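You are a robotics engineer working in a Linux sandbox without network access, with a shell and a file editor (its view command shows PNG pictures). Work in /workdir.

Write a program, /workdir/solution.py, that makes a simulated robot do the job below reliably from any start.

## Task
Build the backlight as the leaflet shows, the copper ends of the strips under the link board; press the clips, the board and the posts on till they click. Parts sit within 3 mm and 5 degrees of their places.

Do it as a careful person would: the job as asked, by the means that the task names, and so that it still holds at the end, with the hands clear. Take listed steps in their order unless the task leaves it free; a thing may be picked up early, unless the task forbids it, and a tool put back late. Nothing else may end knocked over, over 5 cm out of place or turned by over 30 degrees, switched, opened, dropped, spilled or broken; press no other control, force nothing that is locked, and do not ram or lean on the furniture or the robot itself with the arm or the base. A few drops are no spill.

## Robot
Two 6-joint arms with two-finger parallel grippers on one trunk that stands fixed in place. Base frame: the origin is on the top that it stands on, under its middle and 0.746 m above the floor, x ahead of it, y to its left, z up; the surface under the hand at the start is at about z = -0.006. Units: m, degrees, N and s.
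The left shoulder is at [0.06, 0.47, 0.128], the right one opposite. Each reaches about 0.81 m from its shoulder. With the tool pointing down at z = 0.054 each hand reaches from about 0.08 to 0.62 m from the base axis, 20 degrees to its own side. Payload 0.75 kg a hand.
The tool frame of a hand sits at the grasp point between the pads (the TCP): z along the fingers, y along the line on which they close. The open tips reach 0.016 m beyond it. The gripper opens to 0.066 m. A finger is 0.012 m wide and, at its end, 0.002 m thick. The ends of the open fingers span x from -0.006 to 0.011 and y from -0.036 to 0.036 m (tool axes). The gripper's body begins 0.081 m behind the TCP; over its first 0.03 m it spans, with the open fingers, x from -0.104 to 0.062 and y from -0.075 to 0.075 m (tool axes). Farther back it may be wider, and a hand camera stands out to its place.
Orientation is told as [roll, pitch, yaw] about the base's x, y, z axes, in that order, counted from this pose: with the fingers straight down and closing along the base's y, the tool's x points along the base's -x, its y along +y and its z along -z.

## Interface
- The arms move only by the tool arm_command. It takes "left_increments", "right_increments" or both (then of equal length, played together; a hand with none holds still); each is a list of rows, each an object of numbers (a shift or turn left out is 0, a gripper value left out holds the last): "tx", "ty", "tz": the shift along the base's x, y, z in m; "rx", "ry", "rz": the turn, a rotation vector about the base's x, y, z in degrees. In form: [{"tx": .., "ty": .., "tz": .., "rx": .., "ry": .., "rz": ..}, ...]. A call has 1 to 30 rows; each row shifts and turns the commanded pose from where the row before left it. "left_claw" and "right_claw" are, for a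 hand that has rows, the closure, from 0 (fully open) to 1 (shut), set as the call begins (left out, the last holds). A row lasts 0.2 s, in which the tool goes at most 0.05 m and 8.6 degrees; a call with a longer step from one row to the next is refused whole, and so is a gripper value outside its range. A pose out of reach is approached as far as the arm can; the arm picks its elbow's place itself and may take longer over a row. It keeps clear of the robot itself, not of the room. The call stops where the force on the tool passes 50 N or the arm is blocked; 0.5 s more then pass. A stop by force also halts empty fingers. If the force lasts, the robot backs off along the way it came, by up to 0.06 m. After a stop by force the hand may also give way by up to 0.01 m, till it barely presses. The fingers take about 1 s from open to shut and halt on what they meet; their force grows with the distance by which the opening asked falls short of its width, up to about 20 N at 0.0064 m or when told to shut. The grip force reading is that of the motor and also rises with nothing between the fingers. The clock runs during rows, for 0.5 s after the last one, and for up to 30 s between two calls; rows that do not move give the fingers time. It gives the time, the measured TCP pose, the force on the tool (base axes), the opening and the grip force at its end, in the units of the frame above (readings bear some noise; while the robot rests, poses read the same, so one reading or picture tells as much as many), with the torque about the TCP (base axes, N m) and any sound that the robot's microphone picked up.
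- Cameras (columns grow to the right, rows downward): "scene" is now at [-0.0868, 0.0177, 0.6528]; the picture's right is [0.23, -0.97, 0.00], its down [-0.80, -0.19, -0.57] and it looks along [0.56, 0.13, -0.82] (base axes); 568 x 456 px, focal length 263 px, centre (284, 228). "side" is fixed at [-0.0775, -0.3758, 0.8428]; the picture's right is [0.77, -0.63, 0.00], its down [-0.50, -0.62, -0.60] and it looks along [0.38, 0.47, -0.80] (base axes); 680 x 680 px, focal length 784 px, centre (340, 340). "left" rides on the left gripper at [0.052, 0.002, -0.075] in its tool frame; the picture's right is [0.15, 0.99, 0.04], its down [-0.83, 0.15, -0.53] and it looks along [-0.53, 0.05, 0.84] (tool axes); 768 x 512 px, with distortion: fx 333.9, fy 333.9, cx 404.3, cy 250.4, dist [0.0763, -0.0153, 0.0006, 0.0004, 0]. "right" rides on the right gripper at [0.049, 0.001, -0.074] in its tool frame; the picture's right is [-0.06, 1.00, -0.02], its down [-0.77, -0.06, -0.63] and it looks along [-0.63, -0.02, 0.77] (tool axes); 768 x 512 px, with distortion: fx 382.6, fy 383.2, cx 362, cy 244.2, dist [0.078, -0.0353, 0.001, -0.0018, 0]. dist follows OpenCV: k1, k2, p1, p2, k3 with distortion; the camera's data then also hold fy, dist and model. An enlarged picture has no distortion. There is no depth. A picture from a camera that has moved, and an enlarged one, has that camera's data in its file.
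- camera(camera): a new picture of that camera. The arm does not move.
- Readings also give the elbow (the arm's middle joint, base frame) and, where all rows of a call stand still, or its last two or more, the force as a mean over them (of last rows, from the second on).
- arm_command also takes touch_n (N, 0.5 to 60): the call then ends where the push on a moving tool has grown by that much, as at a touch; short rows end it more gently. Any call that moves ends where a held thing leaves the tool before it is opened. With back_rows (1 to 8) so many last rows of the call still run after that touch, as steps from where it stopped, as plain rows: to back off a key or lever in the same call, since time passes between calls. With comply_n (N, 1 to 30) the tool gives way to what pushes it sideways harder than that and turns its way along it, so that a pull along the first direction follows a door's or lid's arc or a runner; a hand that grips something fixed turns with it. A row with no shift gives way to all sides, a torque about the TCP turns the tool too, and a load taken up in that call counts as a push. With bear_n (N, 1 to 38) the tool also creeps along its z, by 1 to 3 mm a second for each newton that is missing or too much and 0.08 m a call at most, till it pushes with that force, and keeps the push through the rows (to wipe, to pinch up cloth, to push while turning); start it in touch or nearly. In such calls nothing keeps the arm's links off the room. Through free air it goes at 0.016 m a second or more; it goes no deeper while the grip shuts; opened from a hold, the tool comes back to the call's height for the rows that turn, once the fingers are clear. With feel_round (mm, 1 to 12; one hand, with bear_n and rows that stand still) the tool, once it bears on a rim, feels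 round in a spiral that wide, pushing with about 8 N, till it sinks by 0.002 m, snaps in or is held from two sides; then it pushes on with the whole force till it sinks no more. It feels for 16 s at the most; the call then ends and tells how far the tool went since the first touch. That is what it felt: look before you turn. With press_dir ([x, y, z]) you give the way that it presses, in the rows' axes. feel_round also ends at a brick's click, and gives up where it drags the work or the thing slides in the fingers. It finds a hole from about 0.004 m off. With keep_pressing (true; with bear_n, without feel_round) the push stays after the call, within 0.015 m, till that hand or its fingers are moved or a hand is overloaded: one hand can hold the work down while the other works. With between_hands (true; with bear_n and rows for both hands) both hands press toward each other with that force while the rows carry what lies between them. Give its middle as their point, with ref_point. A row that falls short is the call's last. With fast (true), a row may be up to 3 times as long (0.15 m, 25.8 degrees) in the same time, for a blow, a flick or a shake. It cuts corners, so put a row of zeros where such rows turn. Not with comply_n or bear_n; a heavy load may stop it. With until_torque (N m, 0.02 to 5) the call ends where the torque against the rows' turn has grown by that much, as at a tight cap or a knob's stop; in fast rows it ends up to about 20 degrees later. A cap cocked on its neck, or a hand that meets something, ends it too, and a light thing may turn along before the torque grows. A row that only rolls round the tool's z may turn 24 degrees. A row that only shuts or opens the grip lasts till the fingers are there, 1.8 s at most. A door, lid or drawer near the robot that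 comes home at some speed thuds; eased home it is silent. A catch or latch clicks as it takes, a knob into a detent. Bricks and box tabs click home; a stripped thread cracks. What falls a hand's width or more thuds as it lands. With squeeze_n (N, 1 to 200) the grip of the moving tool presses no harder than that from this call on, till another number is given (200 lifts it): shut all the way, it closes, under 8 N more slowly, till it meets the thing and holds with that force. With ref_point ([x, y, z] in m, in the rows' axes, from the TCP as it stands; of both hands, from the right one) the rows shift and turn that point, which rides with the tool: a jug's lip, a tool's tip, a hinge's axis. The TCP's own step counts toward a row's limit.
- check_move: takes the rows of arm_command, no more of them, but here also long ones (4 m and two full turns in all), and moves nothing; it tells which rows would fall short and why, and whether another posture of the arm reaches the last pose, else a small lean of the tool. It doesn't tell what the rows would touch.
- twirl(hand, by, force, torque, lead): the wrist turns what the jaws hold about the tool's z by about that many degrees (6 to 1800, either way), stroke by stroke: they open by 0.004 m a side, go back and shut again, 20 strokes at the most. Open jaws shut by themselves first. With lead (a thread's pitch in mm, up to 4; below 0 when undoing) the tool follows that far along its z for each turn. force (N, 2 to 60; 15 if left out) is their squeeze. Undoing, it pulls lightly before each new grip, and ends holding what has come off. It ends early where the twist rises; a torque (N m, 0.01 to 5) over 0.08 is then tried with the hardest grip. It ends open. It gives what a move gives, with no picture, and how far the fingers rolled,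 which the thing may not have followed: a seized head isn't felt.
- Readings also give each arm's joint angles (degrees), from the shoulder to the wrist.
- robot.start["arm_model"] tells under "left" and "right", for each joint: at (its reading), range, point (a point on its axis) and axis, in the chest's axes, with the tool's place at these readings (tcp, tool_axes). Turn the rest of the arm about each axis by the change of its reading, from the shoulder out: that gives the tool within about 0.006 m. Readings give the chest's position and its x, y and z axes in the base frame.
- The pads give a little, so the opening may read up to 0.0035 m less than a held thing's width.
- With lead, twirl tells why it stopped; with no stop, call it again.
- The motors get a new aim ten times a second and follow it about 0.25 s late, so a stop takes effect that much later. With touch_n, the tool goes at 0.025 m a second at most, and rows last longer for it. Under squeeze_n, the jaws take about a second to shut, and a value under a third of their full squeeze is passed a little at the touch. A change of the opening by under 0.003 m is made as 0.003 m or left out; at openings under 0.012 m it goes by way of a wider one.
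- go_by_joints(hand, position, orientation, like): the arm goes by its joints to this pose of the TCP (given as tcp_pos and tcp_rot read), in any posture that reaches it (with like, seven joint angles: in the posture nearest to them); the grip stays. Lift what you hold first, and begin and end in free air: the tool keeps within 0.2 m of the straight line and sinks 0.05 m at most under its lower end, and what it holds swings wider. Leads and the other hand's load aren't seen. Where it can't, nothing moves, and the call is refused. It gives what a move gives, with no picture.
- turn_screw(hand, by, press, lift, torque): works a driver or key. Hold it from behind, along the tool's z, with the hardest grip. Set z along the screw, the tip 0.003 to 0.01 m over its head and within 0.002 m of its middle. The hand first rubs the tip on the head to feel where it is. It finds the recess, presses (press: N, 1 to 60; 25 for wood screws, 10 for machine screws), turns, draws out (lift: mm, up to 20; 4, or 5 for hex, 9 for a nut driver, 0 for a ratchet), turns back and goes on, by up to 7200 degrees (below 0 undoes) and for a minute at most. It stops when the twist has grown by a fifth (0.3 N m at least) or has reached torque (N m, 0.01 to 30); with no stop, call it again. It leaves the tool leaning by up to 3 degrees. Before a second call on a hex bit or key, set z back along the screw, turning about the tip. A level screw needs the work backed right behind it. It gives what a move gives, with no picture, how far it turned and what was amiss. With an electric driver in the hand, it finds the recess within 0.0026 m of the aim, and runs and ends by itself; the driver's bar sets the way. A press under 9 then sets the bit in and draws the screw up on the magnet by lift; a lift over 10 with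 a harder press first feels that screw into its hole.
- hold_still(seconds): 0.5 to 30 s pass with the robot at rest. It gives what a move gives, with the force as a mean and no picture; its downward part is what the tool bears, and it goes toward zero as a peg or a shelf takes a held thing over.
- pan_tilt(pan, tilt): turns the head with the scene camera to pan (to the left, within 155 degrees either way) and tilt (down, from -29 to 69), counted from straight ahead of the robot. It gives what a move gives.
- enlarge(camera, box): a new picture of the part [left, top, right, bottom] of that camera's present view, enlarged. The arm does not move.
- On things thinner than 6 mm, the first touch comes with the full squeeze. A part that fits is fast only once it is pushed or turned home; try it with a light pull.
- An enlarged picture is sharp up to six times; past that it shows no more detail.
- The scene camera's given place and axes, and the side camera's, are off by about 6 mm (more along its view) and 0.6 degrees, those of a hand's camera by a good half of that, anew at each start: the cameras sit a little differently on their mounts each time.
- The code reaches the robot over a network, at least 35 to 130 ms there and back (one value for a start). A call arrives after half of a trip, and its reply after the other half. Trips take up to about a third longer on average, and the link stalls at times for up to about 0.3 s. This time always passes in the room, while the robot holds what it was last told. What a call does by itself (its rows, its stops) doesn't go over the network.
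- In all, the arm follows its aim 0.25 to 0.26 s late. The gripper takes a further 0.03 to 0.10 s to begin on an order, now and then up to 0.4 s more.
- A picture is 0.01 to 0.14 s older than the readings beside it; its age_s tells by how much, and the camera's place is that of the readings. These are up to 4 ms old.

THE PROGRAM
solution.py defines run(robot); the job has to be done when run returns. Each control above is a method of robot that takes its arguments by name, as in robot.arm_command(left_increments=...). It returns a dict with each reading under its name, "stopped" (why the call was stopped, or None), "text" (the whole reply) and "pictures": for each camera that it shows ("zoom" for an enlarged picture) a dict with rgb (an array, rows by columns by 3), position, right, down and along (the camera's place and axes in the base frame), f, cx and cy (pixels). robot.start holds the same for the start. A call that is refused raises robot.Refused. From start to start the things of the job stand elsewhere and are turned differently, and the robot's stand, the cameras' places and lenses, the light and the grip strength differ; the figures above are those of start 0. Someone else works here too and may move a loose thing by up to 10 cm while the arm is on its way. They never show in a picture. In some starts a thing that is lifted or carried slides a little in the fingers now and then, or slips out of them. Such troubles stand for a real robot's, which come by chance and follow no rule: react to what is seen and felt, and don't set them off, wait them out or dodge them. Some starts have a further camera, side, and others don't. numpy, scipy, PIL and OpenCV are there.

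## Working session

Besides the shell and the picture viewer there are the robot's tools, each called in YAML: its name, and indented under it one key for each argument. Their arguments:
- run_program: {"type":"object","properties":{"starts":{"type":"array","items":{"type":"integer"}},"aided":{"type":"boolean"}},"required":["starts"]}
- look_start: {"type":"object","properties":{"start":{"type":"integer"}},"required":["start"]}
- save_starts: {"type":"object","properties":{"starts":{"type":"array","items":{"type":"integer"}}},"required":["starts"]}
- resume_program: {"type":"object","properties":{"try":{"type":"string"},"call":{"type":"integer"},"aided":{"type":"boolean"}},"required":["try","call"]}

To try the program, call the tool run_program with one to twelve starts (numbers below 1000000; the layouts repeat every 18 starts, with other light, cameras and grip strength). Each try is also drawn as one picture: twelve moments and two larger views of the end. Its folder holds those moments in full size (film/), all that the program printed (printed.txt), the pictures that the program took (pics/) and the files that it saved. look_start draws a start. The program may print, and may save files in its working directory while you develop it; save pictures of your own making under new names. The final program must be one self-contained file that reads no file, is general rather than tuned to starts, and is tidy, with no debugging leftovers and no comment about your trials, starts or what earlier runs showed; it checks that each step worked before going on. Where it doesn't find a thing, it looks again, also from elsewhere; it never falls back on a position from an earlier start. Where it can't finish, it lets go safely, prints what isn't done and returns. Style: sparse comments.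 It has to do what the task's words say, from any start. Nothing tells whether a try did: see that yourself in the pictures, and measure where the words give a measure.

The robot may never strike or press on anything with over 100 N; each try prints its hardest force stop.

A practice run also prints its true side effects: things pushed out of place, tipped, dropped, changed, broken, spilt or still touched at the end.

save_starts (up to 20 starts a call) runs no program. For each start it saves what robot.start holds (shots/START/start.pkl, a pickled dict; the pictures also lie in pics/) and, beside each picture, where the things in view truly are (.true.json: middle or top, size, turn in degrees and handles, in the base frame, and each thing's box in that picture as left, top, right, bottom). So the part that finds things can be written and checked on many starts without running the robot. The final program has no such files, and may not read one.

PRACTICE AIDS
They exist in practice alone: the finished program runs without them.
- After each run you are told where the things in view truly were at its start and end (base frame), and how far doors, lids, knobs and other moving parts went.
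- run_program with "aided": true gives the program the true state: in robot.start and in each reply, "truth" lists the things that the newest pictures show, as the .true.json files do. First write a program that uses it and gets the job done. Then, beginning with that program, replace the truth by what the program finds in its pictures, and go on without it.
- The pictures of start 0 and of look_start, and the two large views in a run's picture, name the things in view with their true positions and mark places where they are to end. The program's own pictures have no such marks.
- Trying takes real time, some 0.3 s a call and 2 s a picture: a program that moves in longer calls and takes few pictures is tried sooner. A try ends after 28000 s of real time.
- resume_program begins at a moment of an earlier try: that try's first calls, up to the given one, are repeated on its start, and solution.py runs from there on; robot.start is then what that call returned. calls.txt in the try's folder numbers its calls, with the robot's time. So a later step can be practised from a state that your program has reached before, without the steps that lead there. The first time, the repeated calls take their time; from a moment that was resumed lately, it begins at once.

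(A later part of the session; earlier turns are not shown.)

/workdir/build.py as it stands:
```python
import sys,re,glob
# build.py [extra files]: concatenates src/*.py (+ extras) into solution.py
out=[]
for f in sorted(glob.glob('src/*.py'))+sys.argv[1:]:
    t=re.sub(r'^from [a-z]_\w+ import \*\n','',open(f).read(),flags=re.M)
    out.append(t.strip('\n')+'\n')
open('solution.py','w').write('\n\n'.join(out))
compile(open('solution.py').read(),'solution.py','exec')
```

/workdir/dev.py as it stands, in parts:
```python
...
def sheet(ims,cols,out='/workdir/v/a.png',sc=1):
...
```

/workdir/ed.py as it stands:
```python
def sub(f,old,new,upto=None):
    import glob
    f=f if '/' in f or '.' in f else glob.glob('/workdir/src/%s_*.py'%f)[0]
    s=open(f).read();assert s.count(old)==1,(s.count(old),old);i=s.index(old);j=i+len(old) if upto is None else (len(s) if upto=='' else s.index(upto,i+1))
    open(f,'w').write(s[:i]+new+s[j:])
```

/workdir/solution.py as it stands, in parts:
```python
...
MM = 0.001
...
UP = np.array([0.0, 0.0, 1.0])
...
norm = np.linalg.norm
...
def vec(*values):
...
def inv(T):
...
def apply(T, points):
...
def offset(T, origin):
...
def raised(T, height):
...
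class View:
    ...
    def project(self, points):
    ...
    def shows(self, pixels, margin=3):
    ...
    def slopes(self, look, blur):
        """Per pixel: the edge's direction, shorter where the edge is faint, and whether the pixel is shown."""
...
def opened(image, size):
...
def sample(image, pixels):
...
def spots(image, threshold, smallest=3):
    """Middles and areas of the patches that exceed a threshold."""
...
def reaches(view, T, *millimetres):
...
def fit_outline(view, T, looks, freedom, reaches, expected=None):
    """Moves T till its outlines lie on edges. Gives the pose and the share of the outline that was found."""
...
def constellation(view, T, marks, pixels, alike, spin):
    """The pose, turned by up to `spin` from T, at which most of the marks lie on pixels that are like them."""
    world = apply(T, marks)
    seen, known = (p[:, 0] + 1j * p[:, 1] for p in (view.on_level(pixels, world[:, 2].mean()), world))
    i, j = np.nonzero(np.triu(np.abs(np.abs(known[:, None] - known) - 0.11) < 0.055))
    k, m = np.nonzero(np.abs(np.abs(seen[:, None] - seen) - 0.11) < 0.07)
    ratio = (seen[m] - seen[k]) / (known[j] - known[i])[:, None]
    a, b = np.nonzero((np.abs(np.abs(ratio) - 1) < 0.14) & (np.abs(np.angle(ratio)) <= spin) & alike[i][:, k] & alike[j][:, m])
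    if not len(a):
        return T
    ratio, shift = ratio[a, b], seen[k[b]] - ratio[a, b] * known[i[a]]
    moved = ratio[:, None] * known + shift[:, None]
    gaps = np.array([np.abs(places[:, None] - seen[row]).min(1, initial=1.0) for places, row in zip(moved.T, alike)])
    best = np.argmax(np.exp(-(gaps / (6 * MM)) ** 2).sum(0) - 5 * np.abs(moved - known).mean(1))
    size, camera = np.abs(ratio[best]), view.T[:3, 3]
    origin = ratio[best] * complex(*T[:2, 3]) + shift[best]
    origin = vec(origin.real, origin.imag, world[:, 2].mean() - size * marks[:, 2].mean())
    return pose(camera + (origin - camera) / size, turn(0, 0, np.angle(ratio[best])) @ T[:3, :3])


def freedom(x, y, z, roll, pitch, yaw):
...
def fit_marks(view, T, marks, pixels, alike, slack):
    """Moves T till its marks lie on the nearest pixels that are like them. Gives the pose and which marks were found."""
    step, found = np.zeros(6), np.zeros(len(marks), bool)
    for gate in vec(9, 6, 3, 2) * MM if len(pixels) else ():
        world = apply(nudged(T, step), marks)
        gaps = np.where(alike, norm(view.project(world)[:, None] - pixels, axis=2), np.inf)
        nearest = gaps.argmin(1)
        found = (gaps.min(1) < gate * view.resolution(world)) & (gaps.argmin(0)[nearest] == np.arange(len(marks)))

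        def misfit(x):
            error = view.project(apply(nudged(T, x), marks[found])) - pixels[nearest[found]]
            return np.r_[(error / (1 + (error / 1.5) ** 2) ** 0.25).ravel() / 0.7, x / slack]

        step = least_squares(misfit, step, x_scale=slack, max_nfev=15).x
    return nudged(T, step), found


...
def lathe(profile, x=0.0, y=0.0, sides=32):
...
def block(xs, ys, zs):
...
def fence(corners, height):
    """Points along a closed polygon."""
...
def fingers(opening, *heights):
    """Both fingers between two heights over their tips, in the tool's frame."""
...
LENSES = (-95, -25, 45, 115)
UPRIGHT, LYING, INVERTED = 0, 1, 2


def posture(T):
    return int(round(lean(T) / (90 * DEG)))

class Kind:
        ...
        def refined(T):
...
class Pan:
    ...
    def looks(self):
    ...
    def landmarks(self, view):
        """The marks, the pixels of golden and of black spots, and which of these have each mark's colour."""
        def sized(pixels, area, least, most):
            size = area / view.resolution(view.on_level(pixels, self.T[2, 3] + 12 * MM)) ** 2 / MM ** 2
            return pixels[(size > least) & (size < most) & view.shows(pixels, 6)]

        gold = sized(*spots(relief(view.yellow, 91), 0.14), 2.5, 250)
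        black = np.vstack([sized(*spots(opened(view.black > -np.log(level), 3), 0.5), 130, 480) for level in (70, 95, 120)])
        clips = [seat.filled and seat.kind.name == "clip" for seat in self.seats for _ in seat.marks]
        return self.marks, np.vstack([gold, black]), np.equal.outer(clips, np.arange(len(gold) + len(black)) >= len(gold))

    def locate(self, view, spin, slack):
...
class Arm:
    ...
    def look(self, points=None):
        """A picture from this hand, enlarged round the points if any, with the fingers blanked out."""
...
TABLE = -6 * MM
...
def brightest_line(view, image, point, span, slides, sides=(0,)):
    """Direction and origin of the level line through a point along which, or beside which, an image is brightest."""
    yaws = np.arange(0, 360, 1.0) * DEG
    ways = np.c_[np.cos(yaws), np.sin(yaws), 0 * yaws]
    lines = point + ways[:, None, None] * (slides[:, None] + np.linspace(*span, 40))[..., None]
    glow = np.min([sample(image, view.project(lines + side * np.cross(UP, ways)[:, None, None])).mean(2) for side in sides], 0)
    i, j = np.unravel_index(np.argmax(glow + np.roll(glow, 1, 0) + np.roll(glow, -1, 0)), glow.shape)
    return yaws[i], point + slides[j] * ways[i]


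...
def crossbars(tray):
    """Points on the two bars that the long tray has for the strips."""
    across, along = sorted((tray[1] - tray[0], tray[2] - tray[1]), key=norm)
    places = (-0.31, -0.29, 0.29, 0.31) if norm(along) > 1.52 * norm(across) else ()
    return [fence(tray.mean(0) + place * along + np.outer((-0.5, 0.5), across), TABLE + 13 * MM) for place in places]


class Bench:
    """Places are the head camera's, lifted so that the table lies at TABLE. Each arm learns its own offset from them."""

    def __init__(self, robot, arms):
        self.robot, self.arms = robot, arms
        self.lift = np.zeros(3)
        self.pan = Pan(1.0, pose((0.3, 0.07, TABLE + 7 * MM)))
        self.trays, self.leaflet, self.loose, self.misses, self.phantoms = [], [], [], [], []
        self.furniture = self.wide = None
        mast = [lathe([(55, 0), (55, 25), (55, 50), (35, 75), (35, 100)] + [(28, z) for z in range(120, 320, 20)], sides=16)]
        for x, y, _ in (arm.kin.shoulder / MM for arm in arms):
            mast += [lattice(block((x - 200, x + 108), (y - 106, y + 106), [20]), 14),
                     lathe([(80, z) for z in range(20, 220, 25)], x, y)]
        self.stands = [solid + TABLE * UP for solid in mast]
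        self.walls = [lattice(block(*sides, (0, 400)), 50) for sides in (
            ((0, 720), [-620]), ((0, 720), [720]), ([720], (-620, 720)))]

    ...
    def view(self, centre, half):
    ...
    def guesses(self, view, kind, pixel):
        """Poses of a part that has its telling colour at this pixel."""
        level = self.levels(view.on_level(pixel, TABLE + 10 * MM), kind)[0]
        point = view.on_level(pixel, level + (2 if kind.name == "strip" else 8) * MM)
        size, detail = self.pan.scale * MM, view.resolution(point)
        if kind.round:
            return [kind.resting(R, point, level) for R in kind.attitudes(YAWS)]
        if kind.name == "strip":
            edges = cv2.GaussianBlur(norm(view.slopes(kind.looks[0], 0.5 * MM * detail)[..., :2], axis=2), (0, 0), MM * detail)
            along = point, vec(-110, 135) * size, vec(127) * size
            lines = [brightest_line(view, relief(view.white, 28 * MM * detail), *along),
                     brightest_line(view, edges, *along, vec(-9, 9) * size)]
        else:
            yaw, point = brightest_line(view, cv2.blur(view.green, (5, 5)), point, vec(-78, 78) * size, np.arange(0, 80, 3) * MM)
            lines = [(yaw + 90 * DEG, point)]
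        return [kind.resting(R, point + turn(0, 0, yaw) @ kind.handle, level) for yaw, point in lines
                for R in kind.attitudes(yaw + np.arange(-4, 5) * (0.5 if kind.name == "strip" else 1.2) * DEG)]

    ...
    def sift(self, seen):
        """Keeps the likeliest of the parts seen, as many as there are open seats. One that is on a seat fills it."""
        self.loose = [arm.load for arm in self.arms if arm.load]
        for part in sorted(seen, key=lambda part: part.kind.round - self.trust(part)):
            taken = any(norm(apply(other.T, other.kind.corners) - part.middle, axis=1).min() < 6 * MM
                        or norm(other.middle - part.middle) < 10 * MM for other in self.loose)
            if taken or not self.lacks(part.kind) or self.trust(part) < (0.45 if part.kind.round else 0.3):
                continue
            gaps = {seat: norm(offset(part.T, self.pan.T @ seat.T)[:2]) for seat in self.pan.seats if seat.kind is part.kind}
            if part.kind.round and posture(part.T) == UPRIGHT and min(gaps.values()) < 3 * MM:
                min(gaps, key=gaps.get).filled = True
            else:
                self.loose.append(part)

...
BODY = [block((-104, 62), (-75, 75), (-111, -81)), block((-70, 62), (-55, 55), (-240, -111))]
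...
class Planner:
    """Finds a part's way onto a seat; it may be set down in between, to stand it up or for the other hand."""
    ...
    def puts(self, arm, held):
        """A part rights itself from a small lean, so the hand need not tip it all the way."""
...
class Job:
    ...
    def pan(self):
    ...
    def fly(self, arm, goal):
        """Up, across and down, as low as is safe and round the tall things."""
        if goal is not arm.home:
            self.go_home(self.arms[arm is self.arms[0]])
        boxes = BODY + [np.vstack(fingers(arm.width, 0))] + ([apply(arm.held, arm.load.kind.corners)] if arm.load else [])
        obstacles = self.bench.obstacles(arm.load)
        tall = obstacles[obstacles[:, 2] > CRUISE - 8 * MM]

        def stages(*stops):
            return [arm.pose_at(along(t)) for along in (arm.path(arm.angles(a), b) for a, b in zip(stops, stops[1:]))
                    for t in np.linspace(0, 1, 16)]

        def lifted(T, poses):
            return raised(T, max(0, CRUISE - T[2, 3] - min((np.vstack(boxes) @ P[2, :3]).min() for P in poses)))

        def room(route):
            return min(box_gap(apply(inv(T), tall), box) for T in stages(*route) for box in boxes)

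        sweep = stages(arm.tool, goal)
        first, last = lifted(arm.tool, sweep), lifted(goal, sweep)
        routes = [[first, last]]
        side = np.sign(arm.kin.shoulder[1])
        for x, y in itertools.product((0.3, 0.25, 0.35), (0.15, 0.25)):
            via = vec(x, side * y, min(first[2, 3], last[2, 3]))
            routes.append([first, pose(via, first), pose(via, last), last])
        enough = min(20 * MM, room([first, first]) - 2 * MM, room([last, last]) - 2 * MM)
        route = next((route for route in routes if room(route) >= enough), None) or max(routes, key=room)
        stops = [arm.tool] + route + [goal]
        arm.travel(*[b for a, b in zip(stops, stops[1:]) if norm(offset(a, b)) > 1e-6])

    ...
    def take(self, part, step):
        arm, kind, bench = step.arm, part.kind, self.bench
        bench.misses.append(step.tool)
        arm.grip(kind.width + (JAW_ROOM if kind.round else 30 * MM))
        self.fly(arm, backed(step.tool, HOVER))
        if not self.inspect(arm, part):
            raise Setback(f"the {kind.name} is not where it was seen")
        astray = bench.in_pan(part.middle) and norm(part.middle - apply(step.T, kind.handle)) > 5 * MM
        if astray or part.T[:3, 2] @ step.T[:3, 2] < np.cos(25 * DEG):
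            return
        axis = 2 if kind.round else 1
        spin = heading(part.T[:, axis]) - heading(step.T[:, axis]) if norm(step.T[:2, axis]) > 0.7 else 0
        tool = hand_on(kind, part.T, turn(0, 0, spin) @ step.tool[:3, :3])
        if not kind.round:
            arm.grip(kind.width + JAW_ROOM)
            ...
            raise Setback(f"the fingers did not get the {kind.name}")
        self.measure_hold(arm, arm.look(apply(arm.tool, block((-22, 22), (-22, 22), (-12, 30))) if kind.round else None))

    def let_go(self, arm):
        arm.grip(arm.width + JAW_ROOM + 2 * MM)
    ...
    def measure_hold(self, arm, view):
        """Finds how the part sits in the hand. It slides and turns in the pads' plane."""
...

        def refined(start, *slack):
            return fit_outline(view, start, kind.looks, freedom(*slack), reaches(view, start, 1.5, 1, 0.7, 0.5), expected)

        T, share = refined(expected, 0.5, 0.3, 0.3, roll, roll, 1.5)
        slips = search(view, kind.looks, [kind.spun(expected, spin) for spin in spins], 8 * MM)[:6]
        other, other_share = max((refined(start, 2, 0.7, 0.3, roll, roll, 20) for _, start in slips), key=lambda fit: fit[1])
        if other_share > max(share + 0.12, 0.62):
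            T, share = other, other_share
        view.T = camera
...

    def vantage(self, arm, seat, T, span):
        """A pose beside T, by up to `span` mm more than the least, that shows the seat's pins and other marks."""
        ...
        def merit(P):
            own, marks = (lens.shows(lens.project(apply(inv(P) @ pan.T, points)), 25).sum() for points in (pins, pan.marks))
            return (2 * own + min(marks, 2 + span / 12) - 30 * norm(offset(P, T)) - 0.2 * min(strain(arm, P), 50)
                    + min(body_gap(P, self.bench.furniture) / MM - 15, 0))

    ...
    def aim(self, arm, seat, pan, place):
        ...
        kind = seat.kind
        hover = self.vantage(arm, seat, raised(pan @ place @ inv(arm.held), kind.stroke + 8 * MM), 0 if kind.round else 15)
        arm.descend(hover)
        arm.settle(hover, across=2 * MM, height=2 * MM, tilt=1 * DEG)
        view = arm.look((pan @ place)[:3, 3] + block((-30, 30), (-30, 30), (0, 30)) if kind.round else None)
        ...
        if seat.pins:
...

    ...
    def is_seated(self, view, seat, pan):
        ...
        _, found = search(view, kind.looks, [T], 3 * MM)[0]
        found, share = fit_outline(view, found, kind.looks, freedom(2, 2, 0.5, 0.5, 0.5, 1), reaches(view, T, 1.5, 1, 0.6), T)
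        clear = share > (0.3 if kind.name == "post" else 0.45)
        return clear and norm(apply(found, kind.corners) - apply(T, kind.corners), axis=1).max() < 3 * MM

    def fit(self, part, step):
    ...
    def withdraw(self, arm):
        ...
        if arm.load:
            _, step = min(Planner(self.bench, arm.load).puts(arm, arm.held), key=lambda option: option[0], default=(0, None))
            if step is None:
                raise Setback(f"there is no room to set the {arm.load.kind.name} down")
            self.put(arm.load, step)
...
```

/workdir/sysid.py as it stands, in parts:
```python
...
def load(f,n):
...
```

```bash
cd /workdir && python3 build.py && wc solution.py && python3 - <<'EOF'
import ast,re,collections,builtins
src=open('solution.py').read();t=ast.parse(src)
loads=collections.Counter();stores=collections.Counter()
for n in ast.walk(t):
    if isinstance(n,ast.Name): (loads if isinstance(n.ctx,ast.Load) else stores)[n.id]+=1
    if isinstance(n,ast.Attribute): (loads if isinstance(n.ctx,ast.Load) else stores)[n.attr]+=1
    if isinstance(n,(ast.FunctionDef,ast.ClassDef)): stores[n.name]+=1
    if isinstance(n,ast.alias): stores[n.asname or n.name]+=1
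print('never read:',[k for k in stores if not loads[k]])
top={n.id for s in t.body if isinstance(s,ast.Assign) for n in ast.walk(s) if isinstance(n,ast.Name) and isinstance(n.ctx,ast.Store)}|{s.name for s in t.body if hasattr(s,'name')}|{a.asname or a.name for s in t.body if isinstance(s,(ast.Import,ast.ImportFrom)) for a in s.names}|set(dir(builtins))
fs=[s for s in t.body if isinstance(s,ast.FunctionDef)]+[m for s in t.body if isinstance(s,ast.ClassDef) for m in s.body if isinstance(m,ast.FunctionDef)]
for f in fs:
    L={n.id for n in ast.walk(f) if isinstance(n,ast.Name) and isinstance(n.ctx,ast.Load)}
    S={n.id for n in ast.walk(f) if isinstance(n,ast.Name) and isinstance(n.ctx,ast.Store)}|{a.arg for a in ast.walk(f) if isinstance(a,ast.arg)}|{n.name for n in ast.walk(f) if isinstance(n,(ast.FunctionDef,ast.ExceptHandler)) and n is not f and n.name}
    if S-L-{'_','self'}: print('unused in',f.name,S-L-{'_','self'})
    if L-S-top: print('UNDEFINED in',f.name,L-S-top)
print('long lines',[(i+1,len(l)) for i,l in enumerate(src.split('\n')) if len(l)>120])
EOF
grep -n "#\|print(\|open(" solution.py
```

```text
 1686 10526 83095 solution.py
never read: ['__init__', 'take', 'INVERTED', 'dark', '_']
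long lines [(322, 127), (340, 121), (559, 124), (561, 122), (810, 127), (845, 121), (853, 125), (954, 127), (959, 129), (1015, 125), (1249, 122), (1449, 121), (1475, 122), (1479, 125), (1495, 124), (1519, 123), (1552, 126), (1668, 125)]
26:# ---------------------------------------------------------------- geometry
115:# ---------------------------------------------------------------- pictures
356:# ---------------------------------------------------------------- shapes (mm, at nominal size)
582:# ---------------------------------------------------------------- arms
788:# ---------------------------------------------------------------- the bench, as the head camera sees it
1045:# ---------------------------------------------------------------- planning
1223:# ---------------------------------------------------------------- the job
1300:    # ------------------------------------------------------------ calibration
1368:    # ------------------------------------------------------------ taking and setting down
1464:    # ------------------------------------------------------------ fitting
1617:            print(f"A {seat.kind.name} is pressed down on its pins, but was not heard to click.")
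1681:        print(f"Not fitted: {', '.join(missing)}, because {trouble}.")
1686:            print(f"The {arm.name} hand is not clear, because {trouble}.")
```

```bash
cd /workdir && ls pics v runs/00[1-5]* | head -80; python3 - <<'EOF'
from dev import *
ims=[]
for s in (1,2,3,7,12,14):
    D=pickle.load(open(f'runs/006_start{s}/log.pkl','rb'))
    for e in D['log']:
        if e['tag']=='board': ims.append((s,e['pic']['rgb'][...,::-1].copy()))
print([(s,i.shape) for s,i in ims])
seen={}
for s,i in ims: seen[s]=i
sheet(list(seen.values()),2,out='/workdir/v/boards.png',sc=0.9)
EOF
```

```text
pics:

runs/002_start0:
calls.txt
film.png
printed.txt
solution.py

runs/003_start0:
calls.txt
film.png
printed.txt
solution.py

runs/004_start0:
calls.txt
film.png
printed.txt
solution.py

runs/005_start0:
calls.txt
film.png
printed.txt
solution.py
sysid.pkl

runs/005_start1:
calls.txt
film.png
printed.txt
solution.py
sysid.pkl

v:
1.png
2.png
3.png
4.png
a.png
b.png
bias.pkl
c.png
fing.pkl
scenes0.png
scenes1.png
[(1, (512, 768, 3)), (1, (512, 768, 3)), (2, (512, 768, 3)), (2, (512, 768, 3)), (3, (512, 768, 3)), (3, (512, 768, 3)), (7, (512, 768, 3)), (7, (512, 768, 3)), (12, (512, 768, 3)), (12, (512, 768, 3)), (14, (512, 768, 3)), (14, (512, 768, 3))]
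```

View /workdir/v/boards.png

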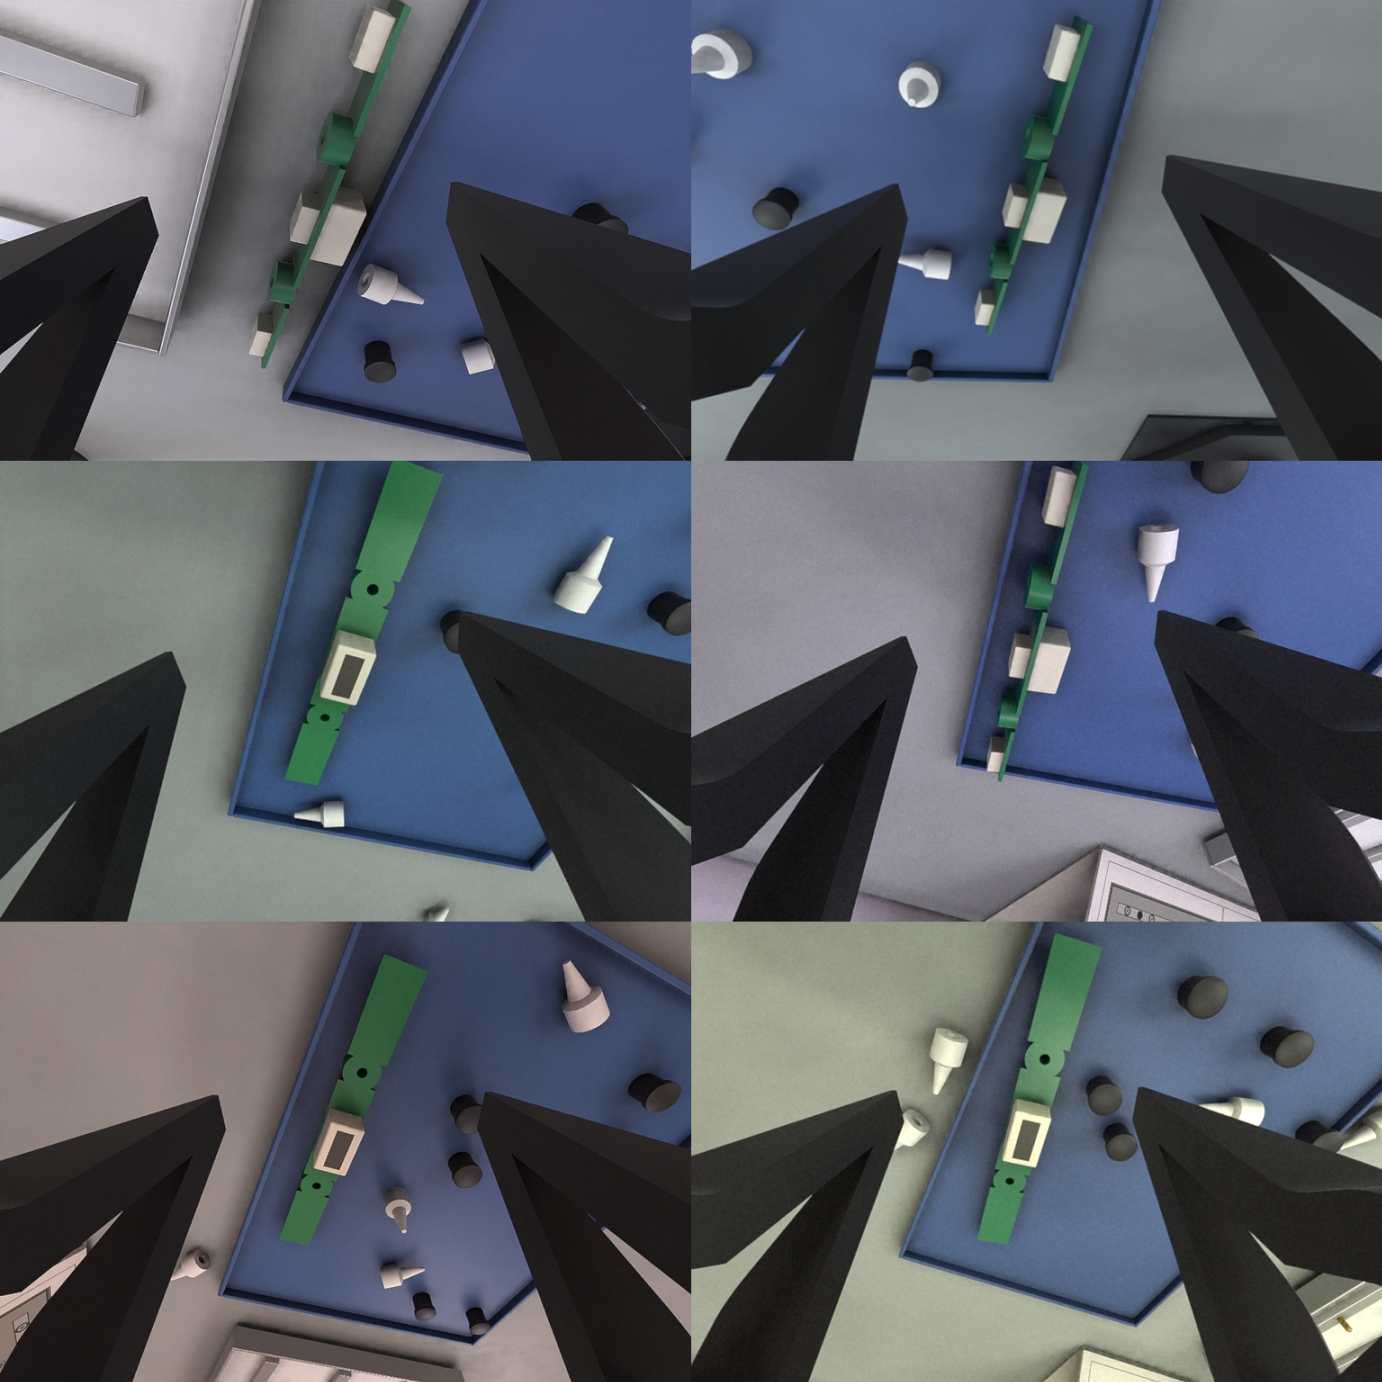

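```bash
cd /workdir && cp solution.py /tmp/before.py && cat > /tmp/p.py <<'EOF'
from ed import sub
sub('b','''    a, b = np.nonzero((np.abs(np.abs(ratio) - 1) < 0.14) & (np.abs(np.angle(ratio)) <= spin) & alike[i][:, k] & alike[j][:, m])
''','''    a, b = np.nonzero((np.abs(np.abs(ratio) - 1) < 0.14) & (np.abs(np.angle(ratio)) <= spin)
                      & alike[i][:, k] & alike[j][:, m])
''')
sub('b','Moves T till its marks lie on the nearest pixels that are like them. Gives the pose and which marks were found.','Moves T till its marks lie on the nearest pixels that are like them. Gives the pose and the marks found.')
sub('c','''        black = np.vstack([sized(*spots(opened(view.black > -np.log(level), 3), 0.5), 130, 480) for level in (70, 95, 120)])
''','''        black = np.vstack([sized(*spots(opened(view.black > -np.log(level), 3), 0.5), 130, 480)
                           for level in (70, 95, 120)])
''')
sub('c','''        return self.marks, np.vstack([gold, black]), np.equal.outer(clips, np.arange(len(gold) + len(black)) >= len(gold))
''','''        return (self.marks, np.vstack([gold, black]),
                np.equal.outer(clips, np.arange(len(gold) + len(black)) >= len(gold)))
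''')
sub('c','''UPRIGHT, LYING, INVERTED = 0, 1, 2


def posture(T):
''','''UPRIGHT, LYING = 0, 1


def posture(T):
    """Quarter turns away from upright."""
''')
sub('e','''    glow = np.min([sample(image, view.project(lines + side * np.cross(UP, ways)[:, None, None])).mean(2) for side in sides], 0)
''','''    glow = np.min([sample(image, view.project(lines + side * np.cross(UP, ways)[:, None, None])).mean(2)
                   for side in sides], 0)
''')
sub('e','''    return [fence(tray.mean(0) + place * along + np.outer((-0.5, 0.5), across), TABLE + 13 * MM) for place in places]
''','''    return [fence(tray.mean(0) + place * along + np.outer((-0.5, 0.5), across), TABLE + 13 * MM)
            for place in places]
''')
sub('e',"Places are the head camera's, lifted so that the table lies at TABLE. Each arm learns its own offset from them.","Places are the head camera's, lifted so that the table lies at TABLE. Each arm learns its offset from them.")
sub('e','''        mast = [lathe([(55, 0), (55, 25), (55, 50), (35, 75), (35, 100)] + [(28, z) for z in range(120, 320, 20)], sides=16)]
''','''        mast = [lathe([(55, 0), (55, 25), (55, 50), (35, 75), (35, 100)] + [(28, z) for z in range(120, 320, 20)],
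                      sides=16)]
''')
sub('e','''            edges = cv2.GaussianBlur(norm(view.slopes(kind.looks[0], 0.5 * MM * detail)[..., :2], axis=2), (0, 0), MM * detail)
''','''            edges = cv2.GaussianBlur(norm(view.slopes(kind.looks[0], 0.5 * MM * detail)[..., :2], axis=2),
                                     (0, 0), MM * detail)
''')
sub('e','''            yaw, point = brightest_line(view, cv2.blur(view.green, (5, 5)), point, vec(-78, 78) * size, np.arange(0, 80, 3) * MM)
''','''            yaw, point = brightest_line(view, cv2.blur(view.green, (5, 5)), point,
                                        vec(-78, 78) * size, np.arange(0, 80, 3) * MM)
''')
sub('e','''            gaps = {seat: norm(offset(part.T, self.pan.T @ seat.T)[:2]) for seat in self.pan.seats if seat.kind is part.kind}
''','''            gaps = {seat: norm(offset(part.T, self.pan.T @ seat.T)[:2])
                    for seat in self.pan.seats if seat.kind is part.kind}
''')
sub('g','''        boxes = BODY + [np.vstack(fingers(arm.width, 0))] + ([apply(arm.held, arm.load.kind.corners)] if arm.load else [])
''','''        boxes = (BODY + [np.vstack(fingers(arm.width, 0))]
                 + ([apply(arm.held, arm.load.kind.corners)] if arm.load else []))
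''')
sub('g','''        self.measure_hold(arm, arm.look(apply(arm.tool, block((-22, 22), (-22, 22), (-12, 30))) if kind.round else None))
''','''        self.measure_hold(arm, arm.look(apply(arm.tool, block((-22, 22), (-22, 22), (-12, 30)))
                                        if kind.round else None))
''')
sub('g','''            return fit_outline(view, start, kind.looks, freedom(*slack), reaches(view, start, 1.5, 1, 0.7, 0.5), expected)
''','''            return fit_outline(view, start, kind.looks, freedom(*slack),
                               reaches(view, start, 1.5, 1, 0.7, 0.5), expected)
''')
sub('g','''        other, other_share = max((refined(start, 2, 0.7, 0.3, roll, roll, 20) for _, start in slips), key=lambda fit: fit[1])
''','''        other, other_share = max((refined(start, 2, 0.7, 0.3, roll, roll, 20) for _, start in slips),
                                 key=lambda fit: fit[1])
''')
sub('g','''            own, marks = (lens.shows(lens.project(apply(inv(P) @ pan.T, points)), 25).sum() for points in (pins, pan.marks))
''','''            own, marks = (lens.shows(lens.project(apply(inv(P) @ pan.T, points)), 25).sum()
                          for points in (pins, pan.marks))
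''')
sub('g','''        hover = self.vantage(arm, seat, raised(pan @ place @ inv(arm.held), kind.stroke + 8 * MM), 0 if kind.round else 15)
''','''        hover = self.vantage(arm, seat, raised(pan @ place @ inv(arm.held), kind.stroke + 8 * MM),
                             0 if kind.round else 15)
''')
sub('g','''        found, share = fit_outline(view, found, kind.looks, freedom(2, 2, 0.5, 0.5, 0.5, 1), reaches(view, T, 1.5, 1, 0.6), T)
''','''        found, share = fit_outline(view, found, kind.looks, freedom(2, 2, 0.5, 0.5, 0.5, 1),
                                   reaches(view, T, 1.5, 1, 0.6), T)
''')
sub('g','''            _, step = min(Planner(self.bench, arm.load).puts(arm, arm.held), key=lambda option: option[0], default=(0, None))
''','''            _, step = min(Planner(self.bench, arm.load).puts(arm, arm.held),
                          key=lambda option: option[0], default=(0, None))
''')
EOF
python3 -c "exec(open('/tmp/p.py').read())" && python3 build.py && python3 - <<'EOF'
import ast,difflib
a,b=(ast.unparse(ast.parse(open(f).read())).split('\n') for f in ('/tmp/before.py','solution.py'))
print('\n'.join(l[:150] for l in difflib.unified_diff(a,b,n=0,lineterm='') if l[0] in '+-'))
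print('long',[(i+1,len(l)) for i,l in enumerate(open('solution.py').read().split('\n')) if len(l)>120])
EOF
python3 -c "import solution" && tail -22 solution.py && cp -r src src_v9; python3 -c "print([s%18 for s in (1012,2347,5028,9637,31418,77787,123457,250022,400011,555562,777774,987653)])"
```

```text
--- 
+++ 
-    """Moves T till its marks lie on the nearest pixels that are like them. Gives the pose and which marks were found."""
+    """Moves T till its marks lie on the nearest pixels that are like them. Gives the pose and the marks found."""
-UPRIGHT, LYING, INVERTED = (0, 1, 2)
+UPRIGHT, LYING = (0, 1)
+    """Quarter turns away from upright."""
-    """Places are the head camera's, lifted so that the table lies at TABLE. Each arm learns its own offset from them."""
+    """Places are the head camera's, lifted so that the table lies at TABLE. Each arm learns its offset from them."""
long []
        """Sets down what the hand holds and takes it clear."""
        if arm.load:
            _, step = min(Planner(self.bench, arm.load).puts(arm, arm.held),
                          key=lambda option: option[0], default=(0, None))
            if step is None:
                raise Setback(f"there is no room to set the {arm.load.kind.name} down")
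            self.put(arm.load, step)
        self.go_home(arm)


def run(robot):
    job = Job(robot)
    try:
        job.build()
    except Exception as trouble:
        missing = [f"{len(job.pan.wanting(kind))} x {kind.name}" for kind in job.pan.kinds if job.pan.wanting(kind)]
        print(f"Not fitted: {', '.join(missing)}, because {trouble}.")
    for arm in job.arms:
        try:
            job.persist(job.withdraw, arm)
        except Exception as trouble:
            print(f"The {arm.name} hand is not clear, because {trouble}.")
[4, 7, 6, 7, 8, 9, 13, 2, 15, 10, 12, 11]
```

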